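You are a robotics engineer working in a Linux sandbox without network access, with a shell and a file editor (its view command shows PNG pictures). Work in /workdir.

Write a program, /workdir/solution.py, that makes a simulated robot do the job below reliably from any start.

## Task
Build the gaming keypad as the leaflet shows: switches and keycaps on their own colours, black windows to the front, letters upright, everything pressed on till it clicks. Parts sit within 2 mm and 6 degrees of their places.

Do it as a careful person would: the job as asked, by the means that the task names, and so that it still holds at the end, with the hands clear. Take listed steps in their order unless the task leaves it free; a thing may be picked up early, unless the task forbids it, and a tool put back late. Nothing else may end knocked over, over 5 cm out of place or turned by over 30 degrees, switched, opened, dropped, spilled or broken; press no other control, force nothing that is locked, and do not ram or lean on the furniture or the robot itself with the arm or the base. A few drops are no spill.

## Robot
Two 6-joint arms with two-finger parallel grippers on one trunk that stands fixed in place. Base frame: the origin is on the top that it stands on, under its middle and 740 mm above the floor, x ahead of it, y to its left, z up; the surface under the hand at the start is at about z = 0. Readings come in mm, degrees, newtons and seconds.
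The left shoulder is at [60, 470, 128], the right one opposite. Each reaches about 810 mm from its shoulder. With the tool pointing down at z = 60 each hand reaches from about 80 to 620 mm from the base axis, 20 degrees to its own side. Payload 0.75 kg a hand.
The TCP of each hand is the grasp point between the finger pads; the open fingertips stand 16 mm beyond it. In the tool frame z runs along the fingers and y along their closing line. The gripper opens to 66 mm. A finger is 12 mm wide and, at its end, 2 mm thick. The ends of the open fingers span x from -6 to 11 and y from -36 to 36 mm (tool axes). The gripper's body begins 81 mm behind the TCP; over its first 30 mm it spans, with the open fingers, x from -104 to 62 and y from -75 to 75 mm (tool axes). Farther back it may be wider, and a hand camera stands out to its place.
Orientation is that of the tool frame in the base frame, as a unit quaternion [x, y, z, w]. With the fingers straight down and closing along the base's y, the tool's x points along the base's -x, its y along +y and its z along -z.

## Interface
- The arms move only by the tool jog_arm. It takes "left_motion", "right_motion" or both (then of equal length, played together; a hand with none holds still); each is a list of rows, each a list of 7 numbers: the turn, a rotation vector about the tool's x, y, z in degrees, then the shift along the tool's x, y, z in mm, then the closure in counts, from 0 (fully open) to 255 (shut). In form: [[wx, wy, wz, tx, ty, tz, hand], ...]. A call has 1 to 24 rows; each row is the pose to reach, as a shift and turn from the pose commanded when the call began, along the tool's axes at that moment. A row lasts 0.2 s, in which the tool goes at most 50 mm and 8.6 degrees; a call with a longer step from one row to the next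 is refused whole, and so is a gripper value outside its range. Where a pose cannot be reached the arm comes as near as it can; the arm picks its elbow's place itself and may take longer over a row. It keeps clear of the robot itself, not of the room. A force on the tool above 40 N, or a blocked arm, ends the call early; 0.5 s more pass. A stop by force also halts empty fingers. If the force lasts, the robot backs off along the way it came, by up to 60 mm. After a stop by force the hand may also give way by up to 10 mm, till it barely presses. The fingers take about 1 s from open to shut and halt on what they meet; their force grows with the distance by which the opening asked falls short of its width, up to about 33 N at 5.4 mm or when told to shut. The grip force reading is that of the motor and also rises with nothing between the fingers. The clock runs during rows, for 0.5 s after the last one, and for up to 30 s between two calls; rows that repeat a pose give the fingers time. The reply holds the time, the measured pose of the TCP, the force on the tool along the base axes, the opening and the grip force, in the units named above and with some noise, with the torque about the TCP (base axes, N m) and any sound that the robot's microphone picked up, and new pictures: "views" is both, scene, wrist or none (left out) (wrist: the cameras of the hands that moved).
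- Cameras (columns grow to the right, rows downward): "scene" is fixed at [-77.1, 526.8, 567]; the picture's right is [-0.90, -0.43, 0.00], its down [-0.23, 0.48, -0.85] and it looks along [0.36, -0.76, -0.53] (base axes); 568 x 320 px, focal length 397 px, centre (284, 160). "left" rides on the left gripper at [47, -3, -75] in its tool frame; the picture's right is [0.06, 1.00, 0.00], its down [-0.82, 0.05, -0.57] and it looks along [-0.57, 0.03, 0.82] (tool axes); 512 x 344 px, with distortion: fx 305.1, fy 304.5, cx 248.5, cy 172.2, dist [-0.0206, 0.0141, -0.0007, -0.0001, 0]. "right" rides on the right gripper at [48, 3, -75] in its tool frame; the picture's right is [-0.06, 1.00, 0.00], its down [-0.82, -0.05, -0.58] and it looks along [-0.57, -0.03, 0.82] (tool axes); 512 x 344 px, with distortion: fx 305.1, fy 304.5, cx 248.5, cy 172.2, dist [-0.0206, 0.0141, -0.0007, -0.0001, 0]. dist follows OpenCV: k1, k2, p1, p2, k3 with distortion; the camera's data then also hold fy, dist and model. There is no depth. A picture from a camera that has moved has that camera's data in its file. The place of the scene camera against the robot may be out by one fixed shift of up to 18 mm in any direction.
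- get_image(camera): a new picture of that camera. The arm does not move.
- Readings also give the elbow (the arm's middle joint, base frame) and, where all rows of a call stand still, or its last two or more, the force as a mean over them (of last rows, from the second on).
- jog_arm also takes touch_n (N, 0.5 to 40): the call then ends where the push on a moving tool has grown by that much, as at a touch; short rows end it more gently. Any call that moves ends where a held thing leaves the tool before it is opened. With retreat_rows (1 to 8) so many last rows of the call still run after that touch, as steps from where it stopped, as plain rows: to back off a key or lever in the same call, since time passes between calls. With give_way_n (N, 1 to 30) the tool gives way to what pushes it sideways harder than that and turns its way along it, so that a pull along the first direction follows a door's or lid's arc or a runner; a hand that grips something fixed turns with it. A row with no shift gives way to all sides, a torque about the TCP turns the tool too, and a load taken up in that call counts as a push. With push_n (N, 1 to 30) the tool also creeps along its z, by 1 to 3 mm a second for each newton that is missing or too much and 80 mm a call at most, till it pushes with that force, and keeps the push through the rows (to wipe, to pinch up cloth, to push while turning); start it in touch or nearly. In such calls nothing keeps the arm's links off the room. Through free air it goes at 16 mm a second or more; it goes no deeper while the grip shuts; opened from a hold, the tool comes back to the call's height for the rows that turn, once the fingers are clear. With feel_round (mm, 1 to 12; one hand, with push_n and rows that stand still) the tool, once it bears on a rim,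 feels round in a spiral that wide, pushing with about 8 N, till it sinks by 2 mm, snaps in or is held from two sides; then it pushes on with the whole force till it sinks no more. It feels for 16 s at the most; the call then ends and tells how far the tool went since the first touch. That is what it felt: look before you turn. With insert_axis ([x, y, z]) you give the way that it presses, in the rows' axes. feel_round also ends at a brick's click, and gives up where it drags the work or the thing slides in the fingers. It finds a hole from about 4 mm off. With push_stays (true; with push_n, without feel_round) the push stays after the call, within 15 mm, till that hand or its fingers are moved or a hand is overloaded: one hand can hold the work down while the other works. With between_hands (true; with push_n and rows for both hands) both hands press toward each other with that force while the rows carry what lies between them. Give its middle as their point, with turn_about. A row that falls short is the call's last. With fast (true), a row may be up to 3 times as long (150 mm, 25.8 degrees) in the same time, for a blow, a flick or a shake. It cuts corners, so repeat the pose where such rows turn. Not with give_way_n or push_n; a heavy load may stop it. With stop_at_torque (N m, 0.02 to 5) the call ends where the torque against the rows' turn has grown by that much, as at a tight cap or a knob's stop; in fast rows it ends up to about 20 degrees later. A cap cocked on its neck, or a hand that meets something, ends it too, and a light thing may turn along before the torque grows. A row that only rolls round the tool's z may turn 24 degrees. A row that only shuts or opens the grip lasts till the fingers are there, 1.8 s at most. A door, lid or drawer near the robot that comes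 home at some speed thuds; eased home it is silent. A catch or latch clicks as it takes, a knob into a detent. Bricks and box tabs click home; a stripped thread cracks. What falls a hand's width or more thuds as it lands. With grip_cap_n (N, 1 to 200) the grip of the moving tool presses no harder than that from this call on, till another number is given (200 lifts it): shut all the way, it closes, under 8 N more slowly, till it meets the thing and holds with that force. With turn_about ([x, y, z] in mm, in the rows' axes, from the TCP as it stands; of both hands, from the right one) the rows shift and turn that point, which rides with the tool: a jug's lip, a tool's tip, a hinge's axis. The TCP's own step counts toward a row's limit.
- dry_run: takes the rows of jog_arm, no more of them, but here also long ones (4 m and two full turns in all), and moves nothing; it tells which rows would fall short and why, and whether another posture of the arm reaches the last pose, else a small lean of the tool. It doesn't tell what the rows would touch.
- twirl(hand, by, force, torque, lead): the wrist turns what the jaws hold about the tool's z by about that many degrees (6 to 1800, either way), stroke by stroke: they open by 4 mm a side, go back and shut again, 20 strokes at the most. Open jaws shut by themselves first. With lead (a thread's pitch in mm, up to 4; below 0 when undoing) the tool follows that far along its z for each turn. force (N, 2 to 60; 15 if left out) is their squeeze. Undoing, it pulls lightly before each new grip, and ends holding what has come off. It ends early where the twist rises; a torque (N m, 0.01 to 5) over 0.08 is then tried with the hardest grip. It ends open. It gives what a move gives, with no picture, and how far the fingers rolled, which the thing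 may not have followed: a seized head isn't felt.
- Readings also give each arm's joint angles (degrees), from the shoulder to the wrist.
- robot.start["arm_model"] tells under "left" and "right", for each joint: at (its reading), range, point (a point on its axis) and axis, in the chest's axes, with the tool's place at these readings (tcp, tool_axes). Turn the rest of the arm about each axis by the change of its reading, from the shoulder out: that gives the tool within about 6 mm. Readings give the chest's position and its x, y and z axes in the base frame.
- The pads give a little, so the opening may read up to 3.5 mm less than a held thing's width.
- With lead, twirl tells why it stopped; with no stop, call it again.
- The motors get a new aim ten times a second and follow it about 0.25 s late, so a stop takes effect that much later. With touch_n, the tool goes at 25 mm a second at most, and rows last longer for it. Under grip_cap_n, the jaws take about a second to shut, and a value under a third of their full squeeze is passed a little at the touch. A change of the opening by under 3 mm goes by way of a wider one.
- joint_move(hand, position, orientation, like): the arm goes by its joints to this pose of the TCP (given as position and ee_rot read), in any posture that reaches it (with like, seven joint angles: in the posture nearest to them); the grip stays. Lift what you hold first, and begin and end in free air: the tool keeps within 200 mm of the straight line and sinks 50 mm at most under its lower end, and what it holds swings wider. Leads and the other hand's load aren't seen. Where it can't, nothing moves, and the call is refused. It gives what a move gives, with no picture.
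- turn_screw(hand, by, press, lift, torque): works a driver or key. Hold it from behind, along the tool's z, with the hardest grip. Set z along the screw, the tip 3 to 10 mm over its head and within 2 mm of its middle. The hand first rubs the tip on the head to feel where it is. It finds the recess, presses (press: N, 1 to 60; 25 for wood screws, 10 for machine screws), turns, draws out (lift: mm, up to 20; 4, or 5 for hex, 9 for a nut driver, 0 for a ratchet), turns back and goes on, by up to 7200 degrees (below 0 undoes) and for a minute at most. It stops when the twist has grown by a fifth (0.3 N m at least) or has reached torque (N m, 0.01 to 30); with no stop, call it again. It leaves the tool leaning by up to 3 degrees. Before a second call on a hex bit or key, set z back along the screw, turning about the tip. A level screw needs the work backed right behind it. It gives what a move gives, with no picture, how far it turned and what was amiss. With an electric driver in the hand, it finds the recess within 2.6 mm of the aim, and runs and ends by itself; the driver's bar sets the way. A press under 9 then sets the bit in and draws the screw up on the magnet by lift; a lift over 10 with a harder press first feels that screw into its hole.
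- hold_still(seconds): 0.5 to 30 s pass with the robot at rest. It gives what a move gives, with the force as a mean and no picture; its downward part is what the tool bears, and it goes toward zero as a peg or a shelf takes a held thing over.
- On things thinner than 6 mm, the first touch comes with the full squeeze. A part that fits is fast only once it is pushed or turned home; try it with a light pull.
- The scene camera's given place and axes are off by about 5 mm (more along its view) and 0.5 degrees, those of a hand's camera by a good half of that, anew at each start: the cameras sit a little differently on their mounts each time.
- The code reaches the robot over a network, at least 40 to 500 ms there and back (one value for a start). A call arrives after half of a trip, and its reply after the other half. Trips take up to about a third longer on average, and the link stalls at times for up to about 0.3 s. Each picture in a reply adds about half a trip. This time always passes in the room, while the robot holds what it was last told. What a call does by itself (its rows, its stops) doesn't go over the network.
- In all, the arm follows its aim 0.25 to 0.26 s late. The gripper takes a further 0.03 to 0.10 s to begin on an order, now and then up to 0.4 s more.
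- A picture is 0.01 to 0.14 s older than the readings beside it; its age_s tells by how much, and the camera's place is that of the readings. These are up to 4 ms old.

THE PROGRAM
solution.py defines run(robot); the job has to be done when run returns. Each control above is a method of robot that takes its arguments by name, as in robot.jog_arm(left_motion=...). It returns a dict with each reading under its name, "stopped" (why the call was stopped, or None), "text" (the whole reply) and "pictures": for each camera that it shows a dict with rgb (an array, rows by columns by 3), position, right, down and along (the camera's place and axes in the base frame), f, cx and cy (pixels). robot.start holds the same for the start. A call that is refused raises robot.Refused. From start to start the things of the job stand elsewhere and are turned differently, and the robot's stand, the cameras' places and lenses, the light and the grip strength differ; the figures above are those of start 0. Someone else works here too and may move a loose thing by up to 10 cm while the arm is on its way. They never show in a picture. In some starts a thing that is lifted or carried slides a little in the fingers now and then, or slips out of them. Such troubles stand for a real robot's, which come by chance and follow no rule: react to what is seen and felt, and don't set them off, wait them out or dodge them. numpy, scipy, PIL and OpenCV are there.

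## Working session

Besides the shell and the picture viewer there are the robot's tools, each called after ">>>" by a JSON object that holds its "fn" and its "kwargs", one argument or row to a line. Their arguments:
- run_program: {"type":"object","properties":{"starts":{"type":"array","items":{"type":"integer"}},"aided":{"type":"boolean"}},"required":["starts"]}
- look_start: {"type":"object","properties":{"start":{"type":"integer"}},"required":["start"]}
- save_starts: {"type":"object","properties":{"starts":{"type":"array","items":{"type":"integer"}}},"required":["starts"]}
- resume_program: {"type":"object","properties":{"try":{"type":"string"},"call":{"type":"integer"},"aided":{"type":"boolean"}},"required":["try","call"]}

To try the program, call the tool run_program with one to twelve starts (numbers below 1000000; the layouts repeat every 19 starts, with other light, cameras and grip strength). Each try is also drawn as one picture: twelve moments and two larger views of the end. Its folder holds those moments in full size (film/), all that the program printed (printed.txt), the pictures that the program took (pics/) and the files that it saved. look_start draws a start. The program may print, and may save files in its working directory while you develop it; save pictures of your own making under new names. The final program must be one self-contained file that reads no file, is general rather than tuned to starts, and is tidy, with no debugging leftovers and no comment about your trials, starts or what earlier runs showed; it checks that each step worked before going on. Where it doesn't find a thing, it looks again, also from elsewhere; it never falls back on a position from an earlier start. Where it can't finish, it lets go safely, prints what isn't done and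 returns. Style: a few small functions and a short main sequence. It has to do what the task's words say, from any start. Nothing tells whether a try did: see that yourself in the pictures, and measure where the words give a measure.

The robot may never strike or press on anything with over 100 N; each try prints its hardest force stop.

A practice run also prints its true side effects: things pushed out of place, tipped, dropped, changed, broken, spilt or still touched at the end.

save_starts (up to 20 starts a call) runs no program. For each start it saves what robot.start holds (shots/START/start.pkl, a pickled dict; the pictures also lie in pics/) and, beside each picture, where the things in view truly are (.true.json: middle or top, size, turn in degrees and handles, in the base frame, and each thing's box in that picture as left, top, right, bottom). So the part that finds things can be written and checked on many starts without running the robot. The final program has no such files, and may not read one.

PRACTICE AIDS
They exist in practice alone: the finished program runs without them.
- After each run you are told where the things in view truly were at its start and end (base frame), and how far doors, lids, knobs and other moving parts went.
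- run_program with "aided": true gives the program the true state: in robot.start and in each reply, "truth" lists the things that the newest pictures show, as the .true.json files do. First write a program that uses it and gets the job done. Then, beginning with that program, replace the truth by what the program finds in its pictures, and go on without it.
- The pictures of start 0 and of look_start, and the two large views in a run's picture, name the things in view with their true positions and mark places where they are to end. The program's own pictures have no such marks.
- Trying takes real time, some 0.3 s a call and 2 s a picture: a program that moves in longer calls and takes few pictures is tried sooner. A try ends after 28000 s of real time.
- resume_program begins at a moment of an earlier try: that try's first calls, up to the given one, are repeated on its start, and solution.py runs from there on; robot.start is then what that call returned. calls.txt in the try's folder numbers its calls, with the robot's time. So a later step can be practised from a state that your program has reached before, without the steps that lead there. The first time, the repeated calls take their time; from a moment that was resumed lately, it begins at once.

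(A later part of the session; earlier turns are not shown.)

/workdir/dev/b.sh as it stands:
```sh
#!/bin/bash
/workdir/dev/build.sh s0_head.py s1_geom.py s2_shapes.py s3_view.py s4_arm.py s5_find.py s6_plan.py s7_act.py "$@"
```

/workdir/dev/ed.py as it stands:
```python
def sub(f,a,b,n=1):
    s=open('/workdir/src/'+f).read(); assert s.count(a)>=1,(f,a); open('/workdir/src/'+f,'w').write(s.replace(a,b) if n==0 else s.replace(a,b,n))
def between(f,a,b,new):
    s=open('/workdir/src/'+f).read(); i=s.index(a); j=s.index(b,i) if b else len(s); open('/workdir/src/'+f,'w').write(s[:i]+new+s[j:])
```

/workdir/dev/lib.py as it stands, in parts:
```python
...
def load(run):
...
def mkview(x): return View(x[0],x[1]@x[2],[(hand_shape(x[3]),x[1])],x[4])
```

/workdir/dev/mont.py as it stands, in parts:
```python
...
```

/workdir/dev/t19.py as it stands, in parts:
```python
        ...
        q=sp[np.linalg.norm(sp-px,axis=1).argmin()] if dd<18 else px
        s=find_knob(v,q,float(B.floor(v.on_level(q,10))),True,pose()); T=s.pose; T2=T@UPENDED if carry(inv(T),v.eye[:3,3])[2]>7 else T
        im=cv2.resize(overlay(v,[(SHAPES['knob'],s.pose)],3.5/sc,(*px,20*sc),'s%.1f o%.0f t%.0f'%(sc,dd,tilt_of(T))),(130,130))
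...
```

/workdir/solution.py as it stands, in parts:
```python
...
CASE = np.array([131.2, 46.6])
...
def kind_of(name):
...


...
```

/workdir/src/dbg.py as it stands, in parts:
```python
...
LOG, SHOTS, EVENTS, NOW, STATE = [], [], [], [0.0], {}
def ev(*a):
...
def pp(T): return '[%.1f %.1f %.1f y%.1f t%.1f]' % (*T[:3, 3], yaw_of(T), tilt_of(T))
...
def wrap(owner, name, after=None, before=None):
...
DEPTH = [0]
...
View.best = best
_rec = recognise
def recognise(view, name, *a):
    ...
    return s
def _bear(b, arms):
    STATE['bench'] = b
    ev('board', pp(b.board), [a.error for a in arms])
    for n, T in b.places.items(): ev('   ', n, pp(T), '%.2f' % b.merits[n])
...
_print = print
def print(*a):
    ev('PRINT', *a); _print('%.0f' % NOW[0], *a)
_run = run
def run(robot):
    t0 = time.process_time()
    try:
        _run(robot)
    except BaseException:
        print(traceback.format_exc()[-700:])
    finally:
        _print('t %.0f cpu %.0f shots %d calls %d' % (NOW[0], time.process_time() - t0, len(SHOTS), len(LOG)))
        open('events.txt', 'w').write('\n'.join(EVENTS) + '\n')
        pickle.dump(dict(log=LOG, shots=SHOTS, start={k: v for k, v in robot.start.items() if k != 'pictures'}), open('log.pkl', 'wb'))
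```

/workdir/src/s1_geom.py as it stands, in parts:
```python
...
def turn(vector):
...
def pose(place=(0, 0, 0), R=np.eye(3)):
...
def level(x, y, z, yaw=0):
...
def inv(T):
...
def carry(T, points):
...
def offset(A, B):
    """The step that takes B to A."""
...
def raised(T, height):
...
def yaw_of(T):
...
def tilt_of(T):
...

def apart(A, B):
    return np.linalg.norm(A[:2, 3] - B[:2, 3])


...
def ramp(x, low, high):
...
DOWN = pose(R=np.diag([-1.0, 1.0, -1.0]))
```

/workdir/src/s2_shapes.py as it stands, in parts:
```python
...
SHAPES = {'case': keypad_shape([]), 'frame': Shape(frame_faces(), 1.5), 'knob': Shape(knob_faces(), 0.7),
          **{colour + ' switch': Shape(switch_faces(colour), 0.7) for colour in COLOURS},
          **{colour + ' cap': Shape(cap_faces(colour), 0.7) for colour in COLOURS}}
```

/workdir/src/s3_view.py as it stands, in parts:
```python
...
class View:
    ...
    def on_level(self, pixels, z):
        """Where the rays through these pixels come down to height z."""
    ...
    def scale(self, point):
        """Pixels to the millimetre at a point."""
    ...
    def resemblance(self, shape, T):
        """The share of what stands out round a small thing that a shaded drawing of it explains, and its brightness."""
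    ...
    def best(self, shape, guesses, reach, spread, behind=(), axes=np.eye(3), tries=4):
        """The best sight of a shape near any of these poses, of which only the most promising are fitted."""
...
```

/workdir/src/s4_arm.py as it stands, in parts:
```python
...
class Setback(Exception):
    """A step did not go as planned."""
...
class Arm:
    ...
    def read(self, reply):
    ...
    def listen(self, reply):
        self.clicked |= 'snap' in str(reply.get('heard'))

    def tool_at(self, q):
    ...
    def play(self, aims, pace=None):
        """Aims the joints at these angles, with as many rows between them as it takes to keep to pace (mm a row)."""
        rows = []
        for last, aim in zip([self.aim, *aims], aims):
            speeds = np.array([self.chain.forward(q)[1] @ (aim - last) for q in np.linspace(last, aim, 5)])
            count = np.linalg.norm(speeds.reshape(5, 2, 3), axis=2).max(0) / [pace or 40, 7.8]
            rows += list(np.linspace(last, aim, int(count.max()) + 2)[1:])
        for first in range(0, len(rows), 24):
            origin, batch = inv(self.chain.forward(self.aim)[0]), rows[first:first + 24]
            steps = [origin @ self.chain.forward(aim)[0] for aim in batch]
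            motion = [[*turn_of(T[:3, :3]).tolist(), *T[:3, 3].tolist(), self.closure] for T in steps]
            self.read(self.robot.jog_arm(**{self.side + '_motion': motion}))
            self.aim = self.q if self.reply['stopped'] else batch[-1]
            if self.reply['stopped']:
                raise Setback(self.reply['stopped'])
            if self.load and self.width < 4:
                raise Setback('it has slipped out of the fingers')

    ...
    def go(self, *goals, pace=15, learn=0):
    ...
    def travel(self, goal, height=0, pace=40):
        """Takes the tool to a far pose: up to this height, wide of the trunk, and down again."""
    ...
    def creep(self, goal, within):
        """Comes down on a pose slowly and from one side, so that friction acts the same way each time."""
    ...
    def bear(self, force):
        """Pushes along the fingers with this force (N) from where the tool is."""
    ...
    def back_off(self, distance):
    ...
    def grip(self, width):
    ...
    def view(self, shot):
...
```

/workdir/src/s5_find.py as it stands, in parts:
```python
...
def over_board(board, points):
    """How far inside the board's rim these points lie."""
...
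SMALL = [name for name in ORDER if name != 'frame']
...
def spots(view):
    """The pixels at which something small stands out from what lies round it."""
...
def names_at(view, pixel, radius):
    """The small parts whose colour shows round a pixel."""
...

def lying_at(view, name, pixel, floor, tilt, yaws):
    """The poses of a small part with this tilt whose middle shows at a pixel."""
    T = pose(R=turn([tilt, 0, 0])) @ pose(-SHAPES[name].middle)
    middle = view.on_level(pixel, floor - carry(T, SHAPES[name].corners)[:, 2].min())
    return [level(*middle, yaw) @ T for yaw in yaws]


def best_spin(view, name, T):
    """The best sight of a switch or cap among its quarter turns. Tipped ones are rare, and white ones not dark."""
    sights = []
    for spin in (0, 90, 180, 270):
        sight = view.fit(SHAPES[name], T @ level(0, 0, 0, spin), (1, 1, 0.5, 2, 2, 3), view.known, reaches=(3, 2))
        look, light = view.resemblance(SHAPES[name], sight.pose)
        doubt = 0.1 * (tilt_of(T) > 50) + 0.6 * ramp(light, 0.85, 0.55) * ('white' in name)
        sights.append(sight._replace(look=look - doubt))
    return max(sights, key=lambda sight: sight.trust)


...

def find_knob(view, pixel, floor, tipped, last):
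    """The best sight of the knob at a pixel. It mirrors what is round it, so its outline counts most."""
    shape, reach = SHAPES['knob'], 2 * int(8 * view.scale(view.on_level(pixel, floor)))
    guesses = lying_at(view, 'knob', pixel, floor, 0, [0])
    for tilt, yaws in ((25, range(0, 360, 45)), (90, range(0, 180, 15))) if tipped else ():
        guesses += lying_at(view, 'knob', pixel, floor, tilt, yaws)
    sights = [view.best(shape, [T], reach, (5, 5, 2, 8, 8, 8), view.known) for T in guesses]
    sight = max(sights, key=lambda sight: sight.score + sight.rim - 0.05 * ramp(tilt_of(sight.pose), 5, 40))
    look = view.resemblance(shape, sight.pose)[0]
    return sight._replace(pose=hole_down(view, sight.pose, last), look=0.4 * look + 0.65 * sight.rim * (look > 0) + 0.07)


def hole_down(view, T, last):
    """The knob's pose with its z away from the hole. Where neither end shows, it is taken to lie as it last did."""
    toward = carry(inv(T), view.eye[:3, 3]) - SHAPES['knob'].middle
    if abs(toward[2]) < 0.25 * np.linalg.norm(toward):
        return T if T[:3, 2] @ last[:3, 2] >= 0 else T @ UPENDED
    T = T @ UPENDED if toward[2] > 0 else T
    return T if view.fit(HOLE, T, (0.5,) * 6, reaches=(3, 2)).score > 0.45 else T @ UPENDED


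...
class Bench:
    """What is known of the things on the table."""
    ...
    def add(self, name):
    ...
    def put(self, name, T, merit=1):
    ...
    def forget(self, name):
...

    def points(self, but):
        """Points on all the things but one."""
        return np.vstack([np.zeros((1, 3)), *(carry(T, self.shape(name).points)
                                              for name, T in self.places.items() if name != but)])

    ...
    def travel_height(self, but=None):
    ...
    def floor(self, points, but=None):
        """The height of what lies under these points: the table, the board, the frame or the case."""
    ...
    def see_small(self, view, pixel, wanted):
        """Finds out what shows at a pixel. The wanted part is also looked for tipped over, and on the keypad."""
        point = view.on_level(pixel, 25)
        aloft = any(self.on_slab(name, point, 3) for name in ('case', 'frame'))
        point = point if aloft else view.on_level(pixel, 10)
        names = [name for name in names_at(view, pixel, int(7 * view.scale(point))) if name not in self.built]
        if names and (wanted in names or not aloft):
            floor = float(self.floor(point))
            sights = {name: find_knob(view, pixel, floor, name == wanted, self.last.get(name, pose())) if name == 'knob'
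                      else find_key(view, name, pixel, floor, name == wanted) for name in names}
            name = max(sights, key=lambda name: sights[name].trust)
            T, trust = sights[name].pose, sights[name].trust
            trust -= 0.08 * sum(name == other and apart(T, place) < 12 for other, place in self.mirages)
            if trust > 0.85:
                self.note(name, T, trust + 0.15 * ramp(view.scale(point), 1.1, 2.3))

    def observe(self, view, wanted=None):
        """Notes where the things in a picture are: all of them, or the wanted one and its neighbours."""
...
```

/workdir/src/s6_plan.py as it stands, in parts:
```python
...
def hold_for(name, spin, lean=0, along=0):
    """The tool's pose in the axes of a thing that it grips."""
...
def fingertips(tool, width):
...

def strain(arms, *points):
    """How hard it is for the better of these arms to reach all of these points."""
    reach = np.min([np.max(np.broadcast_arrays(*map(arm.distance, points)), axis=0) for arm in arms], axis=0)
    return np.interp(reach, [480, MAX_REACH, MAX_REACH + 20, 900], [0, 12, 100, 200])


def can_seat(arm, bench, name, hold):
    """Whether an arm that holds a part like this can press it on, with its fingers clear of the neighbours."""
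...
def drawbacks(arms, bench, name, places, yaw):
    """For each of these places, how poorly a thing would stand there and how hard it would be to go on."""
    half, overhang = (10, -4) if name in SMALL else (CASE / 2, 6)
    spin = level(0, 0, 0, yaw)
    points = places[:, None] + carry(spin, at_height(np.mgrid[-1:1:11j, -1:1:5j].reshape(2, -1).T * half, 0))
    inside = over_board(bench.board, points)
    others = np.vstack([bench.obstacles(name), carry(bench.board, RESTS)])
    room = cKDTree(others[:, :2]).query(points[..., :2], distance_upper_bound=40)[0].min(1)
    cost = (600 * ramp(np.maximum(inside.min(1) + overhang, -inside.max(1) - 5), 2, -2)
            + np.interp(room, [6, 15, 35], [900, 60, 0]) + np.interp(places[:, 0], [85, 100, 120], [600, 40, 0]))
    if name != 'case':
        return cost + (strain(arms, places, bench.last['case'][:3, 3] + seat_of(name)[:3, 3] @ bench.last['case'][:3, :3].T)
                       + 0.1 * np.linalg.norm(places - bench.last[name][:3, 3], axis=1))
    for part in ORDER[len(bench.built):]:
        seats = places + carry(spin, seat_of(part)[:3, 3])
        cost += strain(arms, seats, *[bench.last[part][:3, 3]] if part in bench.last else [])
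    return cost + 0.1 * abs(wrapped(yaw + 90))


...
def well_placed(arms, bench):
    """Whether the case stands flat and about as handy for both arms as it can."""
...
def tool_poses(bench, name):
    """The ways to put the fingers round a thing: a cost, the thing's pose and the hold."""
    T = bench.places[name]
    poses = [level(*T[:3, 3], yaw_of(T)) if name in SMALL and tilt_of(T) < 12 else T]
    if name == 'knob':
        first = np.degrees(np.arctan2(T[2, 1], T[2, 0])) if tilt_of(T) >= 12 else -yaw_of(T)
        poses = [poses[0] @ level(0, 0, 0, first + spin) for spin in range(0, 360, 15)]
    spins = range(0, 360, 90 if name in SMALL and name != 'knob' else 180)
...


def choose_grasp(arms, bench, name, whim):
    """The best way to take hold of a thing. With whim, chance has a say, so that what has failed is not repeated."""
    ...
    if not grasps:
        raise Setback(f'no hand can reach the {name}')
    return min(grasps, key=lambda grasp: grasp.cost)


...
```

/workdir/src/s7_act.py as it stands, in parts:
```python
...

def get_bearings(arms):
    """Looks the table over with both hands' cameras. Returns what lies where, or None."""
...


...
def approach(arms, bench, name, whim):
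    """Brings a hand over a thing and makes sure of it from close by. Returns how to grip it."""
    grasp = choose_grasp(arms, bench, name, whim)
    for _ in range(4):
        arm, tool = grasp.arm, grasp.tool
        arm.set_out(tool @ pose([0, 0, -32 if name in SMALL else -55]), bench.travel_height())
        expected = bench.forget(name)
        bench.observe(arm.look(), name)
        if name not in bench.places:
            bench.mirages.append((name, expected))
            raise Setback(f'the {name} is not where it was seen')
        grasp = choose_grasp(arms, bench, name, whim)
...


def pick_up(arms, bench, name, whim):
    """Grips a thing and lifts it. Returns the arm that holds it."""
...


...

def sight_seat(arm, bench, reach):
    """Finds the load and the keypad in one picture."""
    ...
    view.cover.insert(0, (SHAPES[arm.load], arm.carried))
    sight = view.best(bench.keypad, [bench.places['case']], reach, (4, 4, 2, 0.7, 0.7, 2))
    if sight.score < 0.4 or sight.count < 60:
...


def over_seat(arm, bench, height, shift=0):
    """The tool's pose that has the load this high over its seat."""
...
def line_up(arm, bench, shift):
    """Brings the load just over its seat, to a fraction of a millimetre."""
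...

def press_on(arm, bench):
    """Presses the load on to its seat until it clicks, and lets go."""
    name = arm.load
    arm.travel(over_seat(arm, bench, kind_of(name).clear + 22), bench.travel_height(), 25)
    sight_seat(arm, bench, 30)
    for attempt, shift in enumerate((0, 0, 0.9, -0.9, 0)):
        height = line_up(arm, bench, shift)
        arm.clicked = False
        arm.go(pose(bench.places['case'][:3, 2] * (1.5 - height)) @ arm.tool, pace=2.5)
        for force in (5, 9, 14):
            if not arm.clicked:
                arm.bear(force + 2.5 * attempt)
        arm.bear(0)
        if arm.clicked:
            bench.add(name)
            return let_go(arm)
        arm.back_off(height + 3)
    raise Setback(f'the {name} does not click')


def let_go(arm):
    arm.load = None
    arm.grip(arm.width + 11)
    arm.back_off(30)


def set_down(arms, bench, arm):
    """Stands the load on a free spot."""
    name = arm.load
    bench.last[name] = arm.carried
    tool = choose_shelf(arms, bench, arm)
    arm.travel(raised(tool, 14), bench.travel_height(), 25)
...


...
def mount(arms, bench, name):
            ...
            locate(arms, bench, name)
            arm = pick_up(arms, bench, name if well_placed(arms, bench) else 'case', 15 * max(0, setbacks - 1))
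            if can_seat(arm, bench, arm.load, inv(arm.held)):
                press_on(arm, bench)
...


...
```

View /workdir/my/m.png

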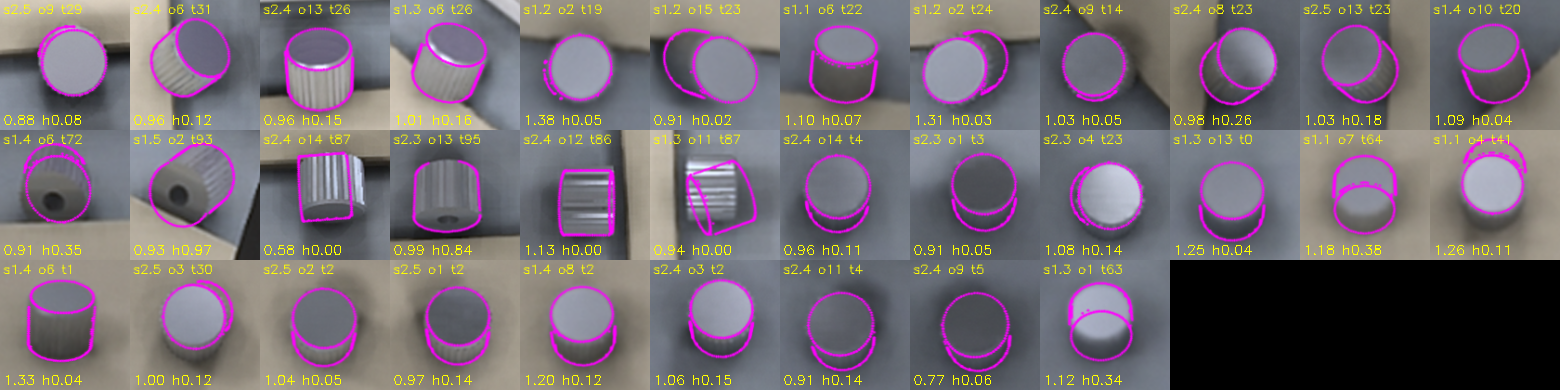

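```bash
cd /workdir; python3 - <<'E'
exec(open('dev/ed.py').read())
between('s5_find.py','def lying_at','def best_spin','''def lying_at(view, name, pixel, floor, tilt, yaws):
    """The poses of a small part with this tilt whose middle shows at a pixel."""
    T = pose(R=turn([tilt, 0, 0])) @ pose(-SHAPES[name].middle)
    middle = view.on_level(pixel, floor - carry(T, SHAPES[name].corners)[:, 2].min())
    return [level(*middle, yaw) @ T for yaw in yaws]


''')
between('s5_find.py','def find_knob','def hole_down','''def find_knob(view, bench, pixel, floor, tipped):
    """The best sight of the knob at a pixel: upright, leaning off a step or on its side. Its outline counts most."""
    shape, reach = SHAPES['knob'], 2 * int(8 * view.scale(view.on_level(pixel, floor)))
    guesses = [(T, 1) for T in lying_at(view, 'knob', pixel, floor, 0, [0])]
    if tipped:
        guesses += [(T, 1) for T in lying_at(view, 'knob', pixel, floor, 90, range(0, 180, 15))]
        guesses += [(T, 6) for T in lying_at(view, 'knob', pixel, floor, 25, range(0, 360, 30))
                    if np.diff(bench.floor(carry(T, [[0, 0, 55], [0, 0, -40]]))) > 0]
    sights = [view.best(shape, [T], reach, (5, 5, 2, tilt, tilt, 8), view.known) for T, tilt in guesses]
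    sight = max(sights, key=lambda sight: sight.score + sight.rim - 0.08 * ramp(tilt_of(sight.pose), 5, 15))
    look = view.resemblance(shape, sight.pose)[0]
    return sight._replace(pose=hole_down(view, sight.pose, bench.last.get('knob', pose())),
                          look=0.1 + 0.35 * look + 0.7 * sight.rim * (look > 0))


''')
sub('s5_find.py',"find_knob(view, pixel, floor, name == wanted, self.last.get(name, pose()))","find_knob(view, self, pixel, floor, name == wanted)")
sub('../dev/t19.py',"find_knob(v,q,float(B.floor(v.on_level(q,10))),True,pose())","find_knob(v,B,q,float(B.floor(v.on_level(q,10))),True)")
E
cat > dev/t20.py <<'E'
exec(open('dev/lib.py').read())
S=pickle.load(open('my/survey2.pkl','rb')); out=[]
for r in list(S)[int(sys.argv[1])::2]:
    d=S[r]; B=Bench(d['board']); P={k:np.array(t['centre'])+[*d['shift'],0] for k,t in d['th'].items()}
    if r[:2]!='17' and r!='16:1': continue
    for i,x in enumerate(d['V']):
        if r[:2]=='17' and i<8 and i%4: continue
        v=mkview(x)
        for q in spots(v):
            p=v.on_level(q,10)
            if 'knob' not in names_at(v,q,int(7*v.scale(p))) or any(np.linalg.norm((P[k]-p)[:2])<(32 if k=='knob' else 12) for k in P): continue
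            for tipped in (False,True):
                s=find_knob(v,B,q,float(B.floor(p)),tipped); out.append((tipped,v.scale(p),s.trust))
pickle.dump(out,open(f'my/fk{sys.argv[1]}.pkl','wb'))
E
export OMP_NUM_THREADS=1 OPENBLAS_NUM_THREADS=1; python3 dev/t19.py; python3 dev/t20.py 0 & python3 dev/t20.py 1; wait; python3 - <<'E'
import pickle,numpy as np
X=np.array(sum([pickle.load(open(f'/workdir/my/fk{k}.pkl','rb')) for k in (0,1)],[]))
for t in (0,1):
    for a,b in ((0,1.1),(1.1,1.6),(1.6,9)):
        s=X[(X[:,0]==t)&(X[:,1]>a)&(X[:,1]<=b),2]; print(t,a,len(s),np.percentile(s,[50,90,97,100]).round(2),(s>.85).sum(),(s>.78).sum())
E
```

```text
12.894957065582275 33
0 0 180 [0.44 0.62 0.68 0.73] 0 0
0 1.1 286 [0.36 0.52 0.6  0.78] 0 1
0 1.6 243 [0.29 0.42 0.46 0.53] 0 0
1 0 180 [0.56 0.73 0.8  0.88] 4 8
1 1.1 286 [0.45 0.66 0.79 0.94] 3 11
1 1.6 243 [0.39 0.52 0.59 0.86] 1 1
```

View /workdir/my/m.png

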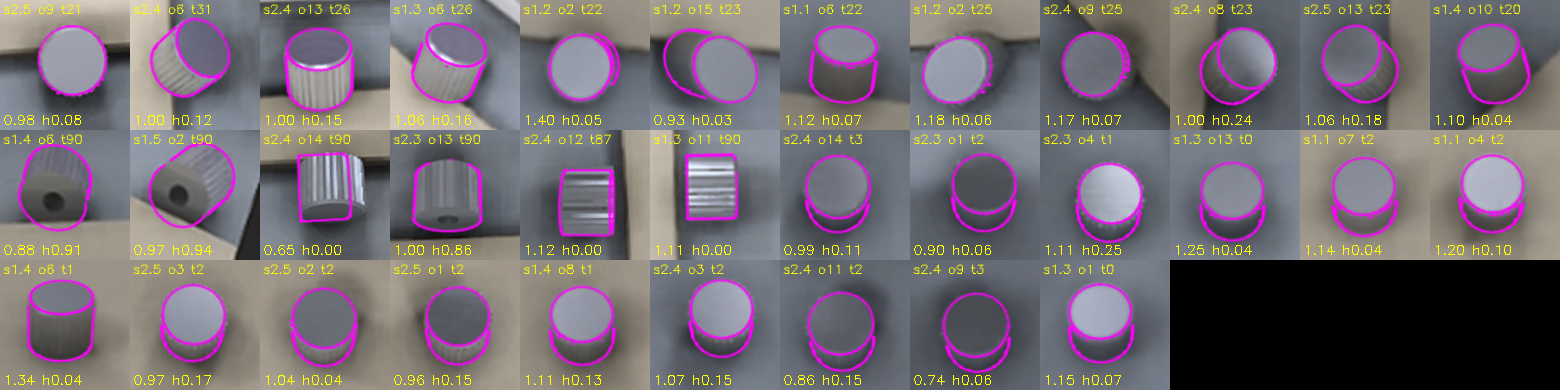

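```bash
cd /workdir; python3 - <<'E'
exec(open('dev/ed.py').read())
sub('s5_find.py',"""    shape, reach = SHAPES['knob'], 2 * int(8 * view.scale(view.on_level(pixel, floor)))
""","""    shape, scale = SHAPES['knob'], view.scale(view.on_level(pixel, floor))
""")
sub('s5_find.py',"view.best(shape, [T], reach, (5, 5, 2, tilt, tilt, 8), view.known)","view.best(shape, [T], 2 * int(8 * scale), (5, 5, 2, tilt, tilt, 8), view.known)")
sub('s5_find.py',"""    look = view.resemblance(shape, sight.pose)[0]
    return sight._replace(pose=hole_down(view, sight.pose, bench.last.get('knob', pose())),
                          look=0.1 + 0.35 * look + 0.7 * sight.rim * (look > 0))
""","""    look = view.resemblance(shape, sight.pose)[0]
    look = (0.05 + 0.35 * look + 0.7 * sight.rim + 0.18 * ramp(scale, 1.3, 2.3)) * (look > 0)
    return sight._replace(pose=hole_down(view, sight.pose, bench.last.get('knob', pose())), look=look)
""")
sub('s1_geom.py',"def apart(","def levelled(T):\n    return level(*T[:3, 3], yaw_of(T))\n\n\ndef apart(")
sub('s6_plan.py',"level(*T[:3, 3], yaw_of(T)) if","levelled(T) if")
sub('s4_arm.py',"""        self.clicked |= 'snap' in str(reply.get('heard'))
""","""        \"\"\"A part snaps on, and may pop off again.\"\"\"
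        heard = str(reply.get('heard'))
        self.clicked = (self.clicked or 'snap' in heard) and 'pop' not in heard
""")
sub('s4_arm.py',"""            self.read(self.robot.jog_arm(**{self.side + '_motion': motion}))
""","""            try:
                self.read(self.robot.jog_arm(**{self.side + '_motion': motion}))
            except self.robot.Refused as why:
                raise Setback(why)
""")
sub('s6_plan.py',"""    half, overhang = (10, -4) if name in SMALL else (CASE / 2, 6)
""","""    half, overhang, gap = (10, -4, 14) if name in SMALL else (CASE / 2, 6, 5)
""")
sub('s6_plan.py',"-inside.max(1) - 5)","-inside.max(1) - gap)")
sub('s6_plan.py',"def strain(",'''def stands_free(bench, T, tool, opening):
    """Whether a small part stands upright on a floor that the open fingers will also come down on."""
    own, *tips = over_board(bench.board, np.vstack([T[:3, 3], fingertips(tool, opening)]))
    return (max(tilt_of(T), tilt_of(tool @ DOWN)) < 1 and bench.floor(T[:3, 3]) <= 6
            and (own > 9 and max(tips) > 3 or max(tips) < -3))


def strain(''')
between('s7_act.py','def pick_up','def sight_seat','''def feel_floor(arm, name, T, tool):
    """Touches down beside an upright part. Returns by how much it stands higher than it looked, or None."""
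    floor = T[2, 3] + SHAPES[name].corners[:, 2].min()
    gap = fingertips(tool, arm.width)[:, 2].min() - floor
    arm.go(raised(tool, 12 - gap), raised(tool, 5 - gap), pace=7)
    arm.go(raised(tool, -7 - gap), pace=2.5)
    arm.bear(2)
    rise = fingertips(arm.tool, arm.width)[:, 2].min() - floor
    return rise if abs(rise) < 5 else None


def pick_up(arms, bench, name, whim):
    """Grips a thing and lifts it. Returns the arm, and whether it is known well enough how the thing sits in it."""
    _, arm, T, tool, opening = approach(arms, bench, name, whim)
    hold, rise = inv(T) @ tool, None
    arm.grip(opening)
    if name in SMALL and stands_free(bench, T, tool, opening):
        rise = feel_floor(arm, name, T, tool)
    else:
        arm.creep(tool, (2, 2, 2))
    view = arm.look()
    sight = view.best(bench.shape(name), [raised(T, rise or 0)], 16,
                      (3, 3, 1, 0.5, 0.5, 2) if rise is None else (3, 3, 0.03, 0.03, 0.03, 3))
    if sight.score < 0.35:
        raise Setback(f'the {name} is not between the fingers')
    if (np.abs(carry(inv(sight.pose @ hold), arm.tool[:3, 3])) > [1.8, 1.8, 1.2]).any():
        arm.creep(sight.pose @ hold, (1.5, 1.5, 0.8))
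    arm.held = inv(arm.tool) @ sight.pose
    arm.held[1, 3] = inv(hold)[1, 3]
    if name in SMALL and name != 'knob':
        spin = yaw_of(inv(sight.pose) @ best_spin(view, name, sight.pose).pose)
        arm.held = arm.held @ level(0, 0, 0, 90 * round(spin / 90))
    take(arm, bench, name, opening)
    return arm, rise is not None or name not in SMALL


def take(arm, bench, name, opening):
    """Shuts the fingers on a thing, sees how it sits in them, and lifts it."""
    arm.grip(0)
    sight = arm.look().best(bench.shape(name), [arm.carried], 12, FIRM if name in SMALL else SLIDING, axes=arm.tool[:3, :3])
    if sight.score < 0.35 or not -4.5 < arm.width - kind_of(name).width < 2.5:
        width = arm.width
        arm.grip(opening)
        raise Setback(f'the fingers closed to {width} mm and do not hold the {name}')
    arm.load, arm.held = name, inv(arm.tool) @ sight.pose
    bench.last[name] = bench.forget(name)
    arm.go(raised(arm.tool, 25), pace=12)


def see_load(arm, bench, view):
    """Finds how the load sits in the fingers. Its depth and lean stay as they were felt, unless it has slid."""
    for spread in (FIRM, SLIDING)[arm.load not in SMALL:]:
        sight = view.best(bench.shape(arm.load), [arm.carried], 16, spread, axes=arm.tool[:3, :3])
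        if sight.score > 0.4 and np.linalg.norm(offset(sight.pose, arm.carried)[:3]) < 0.8:
            break
    if sight.score < 0.35:
        raise Setback(f'the {arm.load} is not seen in the fingers')
    arm.held = inv(arm.tool) @ sight.pose


''')
sub('s7_act.py',"def get_bearings","""FIRM = (2, 0.4, 0.03, 0.03, 0.03, 1)    # how far a load may be from where it was, along and about the tool's axes
SLIDING = (1.5, 0.4, 1, 1, 2.5, 1)


def get_bearings""")
sub('s7_act.py',"view.best(bench.keypad, [bench.places['case']], reach,","view.best(bench.keypad, [level(*bench.places['case'][:2, 3], bench.site[2, 3], yaw_of(bench.places['case']))], reach,")
between('s7_act.py','def press_on','def set_down','''def press_on(arm, bench):
    """Presses the load on to its seat until it clicks, and lets go."""
    name = arm.load
    arm.travel(over_seat(arm, bench, kind_of(name).clear + 22), bench.travel_height(), 25)
    sight_seat(arm, bench, 30)
    for attempt, shift in enumerate((0, 0, 1, -1)):
        height = line_up(arm, bench, shift)
        arm.clicked = False
        arm.go(pose(bench.places['case'][:3, 2] * (1.5 - height)) @ arm.tool, pace=2.5)
        for force in (5, 9, 14):
            if not arm.clicked:
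                arm.bear(force + 2.5 * attempt)
        arm.bear(2)
        if not arm.clicked:
            arm.back_off(height + 3)
        if arm.clicked:
            bench.last[name] = arm.carried
            let_go(arm)
            if not arm.clicked:
                raise Setback(f'the {name} has come off again')
            return bench.add(name)
    raise Setback(f'the {name} does not click')


def let_go(arm):
    arm.load = None
    arm.grip(arm.width + 11)
    arm.back_off(30)


''')
sub('s7_act.py',"""            arm = pick_up(arms, bench, name if well_placed(arms, bench) else 'case', 15 * max(0, setbacks - 1))
            if can_seat(""","""            arm, sure = pick_up(arms, bench, name if well_placed(arms, bench) else 'case', 15 * max(0, setbacks - 1))
            if sure and can_seat(""")
sub('s7_act.py',"""    grasp = choose_grasp(arms, bench, name, whim)
    for _ in range(4):
""","""    grasp = choose_grasp(arms, bench, name, whim)
    for _ in range(4):
""")
sub('s6_plan.py',"""        raise Setback(f'no hand can reach the {name}')
""","""        bench.doubt(name)
        raise Setback(f'no hand can reach the {name}')
""")
sub('s5_find.py',"    def points(self, but):",'''    def doubt(self, name):
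        """Forgets where a thing is, and will be slower to believe that it is there."""
        self.mirages.append((name, self.places.pop(name, self.last[name])))

    def points(self, but):''')
sub('s7_act.py',"""        expected = bench.forget(name)
        bench.observe(arm.look(), name)
        if name not in bench.places:
            bench.mirages.append((name, expected))
""","""        bench.forget(name)
        bench.observe(arm.look(), name)
        if name not in bench.places:
            bench.doubt(name)
""")
# dev hooks
between('dbg.py','_rec = recognise','def _bear','''def _recog(fn, label):
    f = globals()[fn]
    def g(view, *a):
        DEPTH[0] += 1; s = f(view, *a); DEPTH[0] -= 1
        name = label or a[0]
        if s.trust > 0.7 and not DEPTH[0]:
            view.log.append((name, tuple(s)))
            if STATE.get('bench'): ev('    ' + fn, name, pp(s.pose), 'trust %.2f score %.2f' % (s.trust, s.score))
        return s
    globals()[fn] = g
_recog('find_key', None); _recog('find_knob', 'knob'); _recog('best_spin', None)
wrap(None, 'feel_floor', lambda o, arm, name, T, tool: ev('  felt', o and '%.1f' % o, 'tips %.1f' % fingertips(arm.tool, arm.width)[:, 2].min(), arm.reply[arm.side + '_wrist_force']))
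wrap(None, 'take', lambda o, arm, bench, *a: ev('    took', min((offset(inv(arm.held), hold_for(arm.load, s)) for s in (0, 180)), key=lambda v: abs(v[3:]).max())))
def _home(arm):
    if arm.clicked and arm.load and HOME:
        b = STATE['bench']; keep = b.places.get('case'), arm.held
        try: ev('  home'); sight_seat(arm, b, 12)
        except Setback as why: ev('  home', why)
        b.put('case', keep[0], 2); arm.held = keep[1]; arm.clicked = True
HOME, MAX_SETBACKS = True, 14
wrap(None, 'let_go', None, _home)
wrap(None, 'set_down', None, lambda arms, bench, arm: setattr(arm, 'clicked', False))
''')
sub('dbg.py',"""    ev('PRINT', *a); _print('%.0f' % NOW[0], *a)
""","""    ev('PRINT', *a); _print('%.0f' % NOW[0], *a)
    STATE['prints'] = STATE.get('prints', 0) + 1
    if STATE['prints'] == MAX_SETBACKS: raise KeyboardInterrupt('too many setbacks')
""")
sub('dbg.py',"print(traceback.format_exc()[-700:])","_print(traceback.format_exc()[-400:])")
E
dev/b.sh dbg.py; python3 -m pyflakes solution.py 2>/dev/null | head; sed -n '/^def sight_seat/,/^def over_seat/p' src/s7_act.py
```

```text
built
def sight_seat(arm, bench, reach):
    """Finds the load and the keypad in one picture."""
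    view = arm.look()
    see_load(arm, bench, view)
    view.cover.insert(0, (SHAPES[arm.load], arm.carried))
    sight = view.best(bench.keypad, [level(*bench.places['case'][:2, 3], bench.site[2, 3], yaw_of(bench.places['case']))], reach, (4, 4, 2, 0.7, 0.7, 2))
    if sight.score < 0.4 or sight.count < 60:
        bench.forget('case')
        raise Setback('the case is not where it was')
    bench.put('case', sight.pose, 2)


def over_seat(arm, bench, height, shift=0):
```

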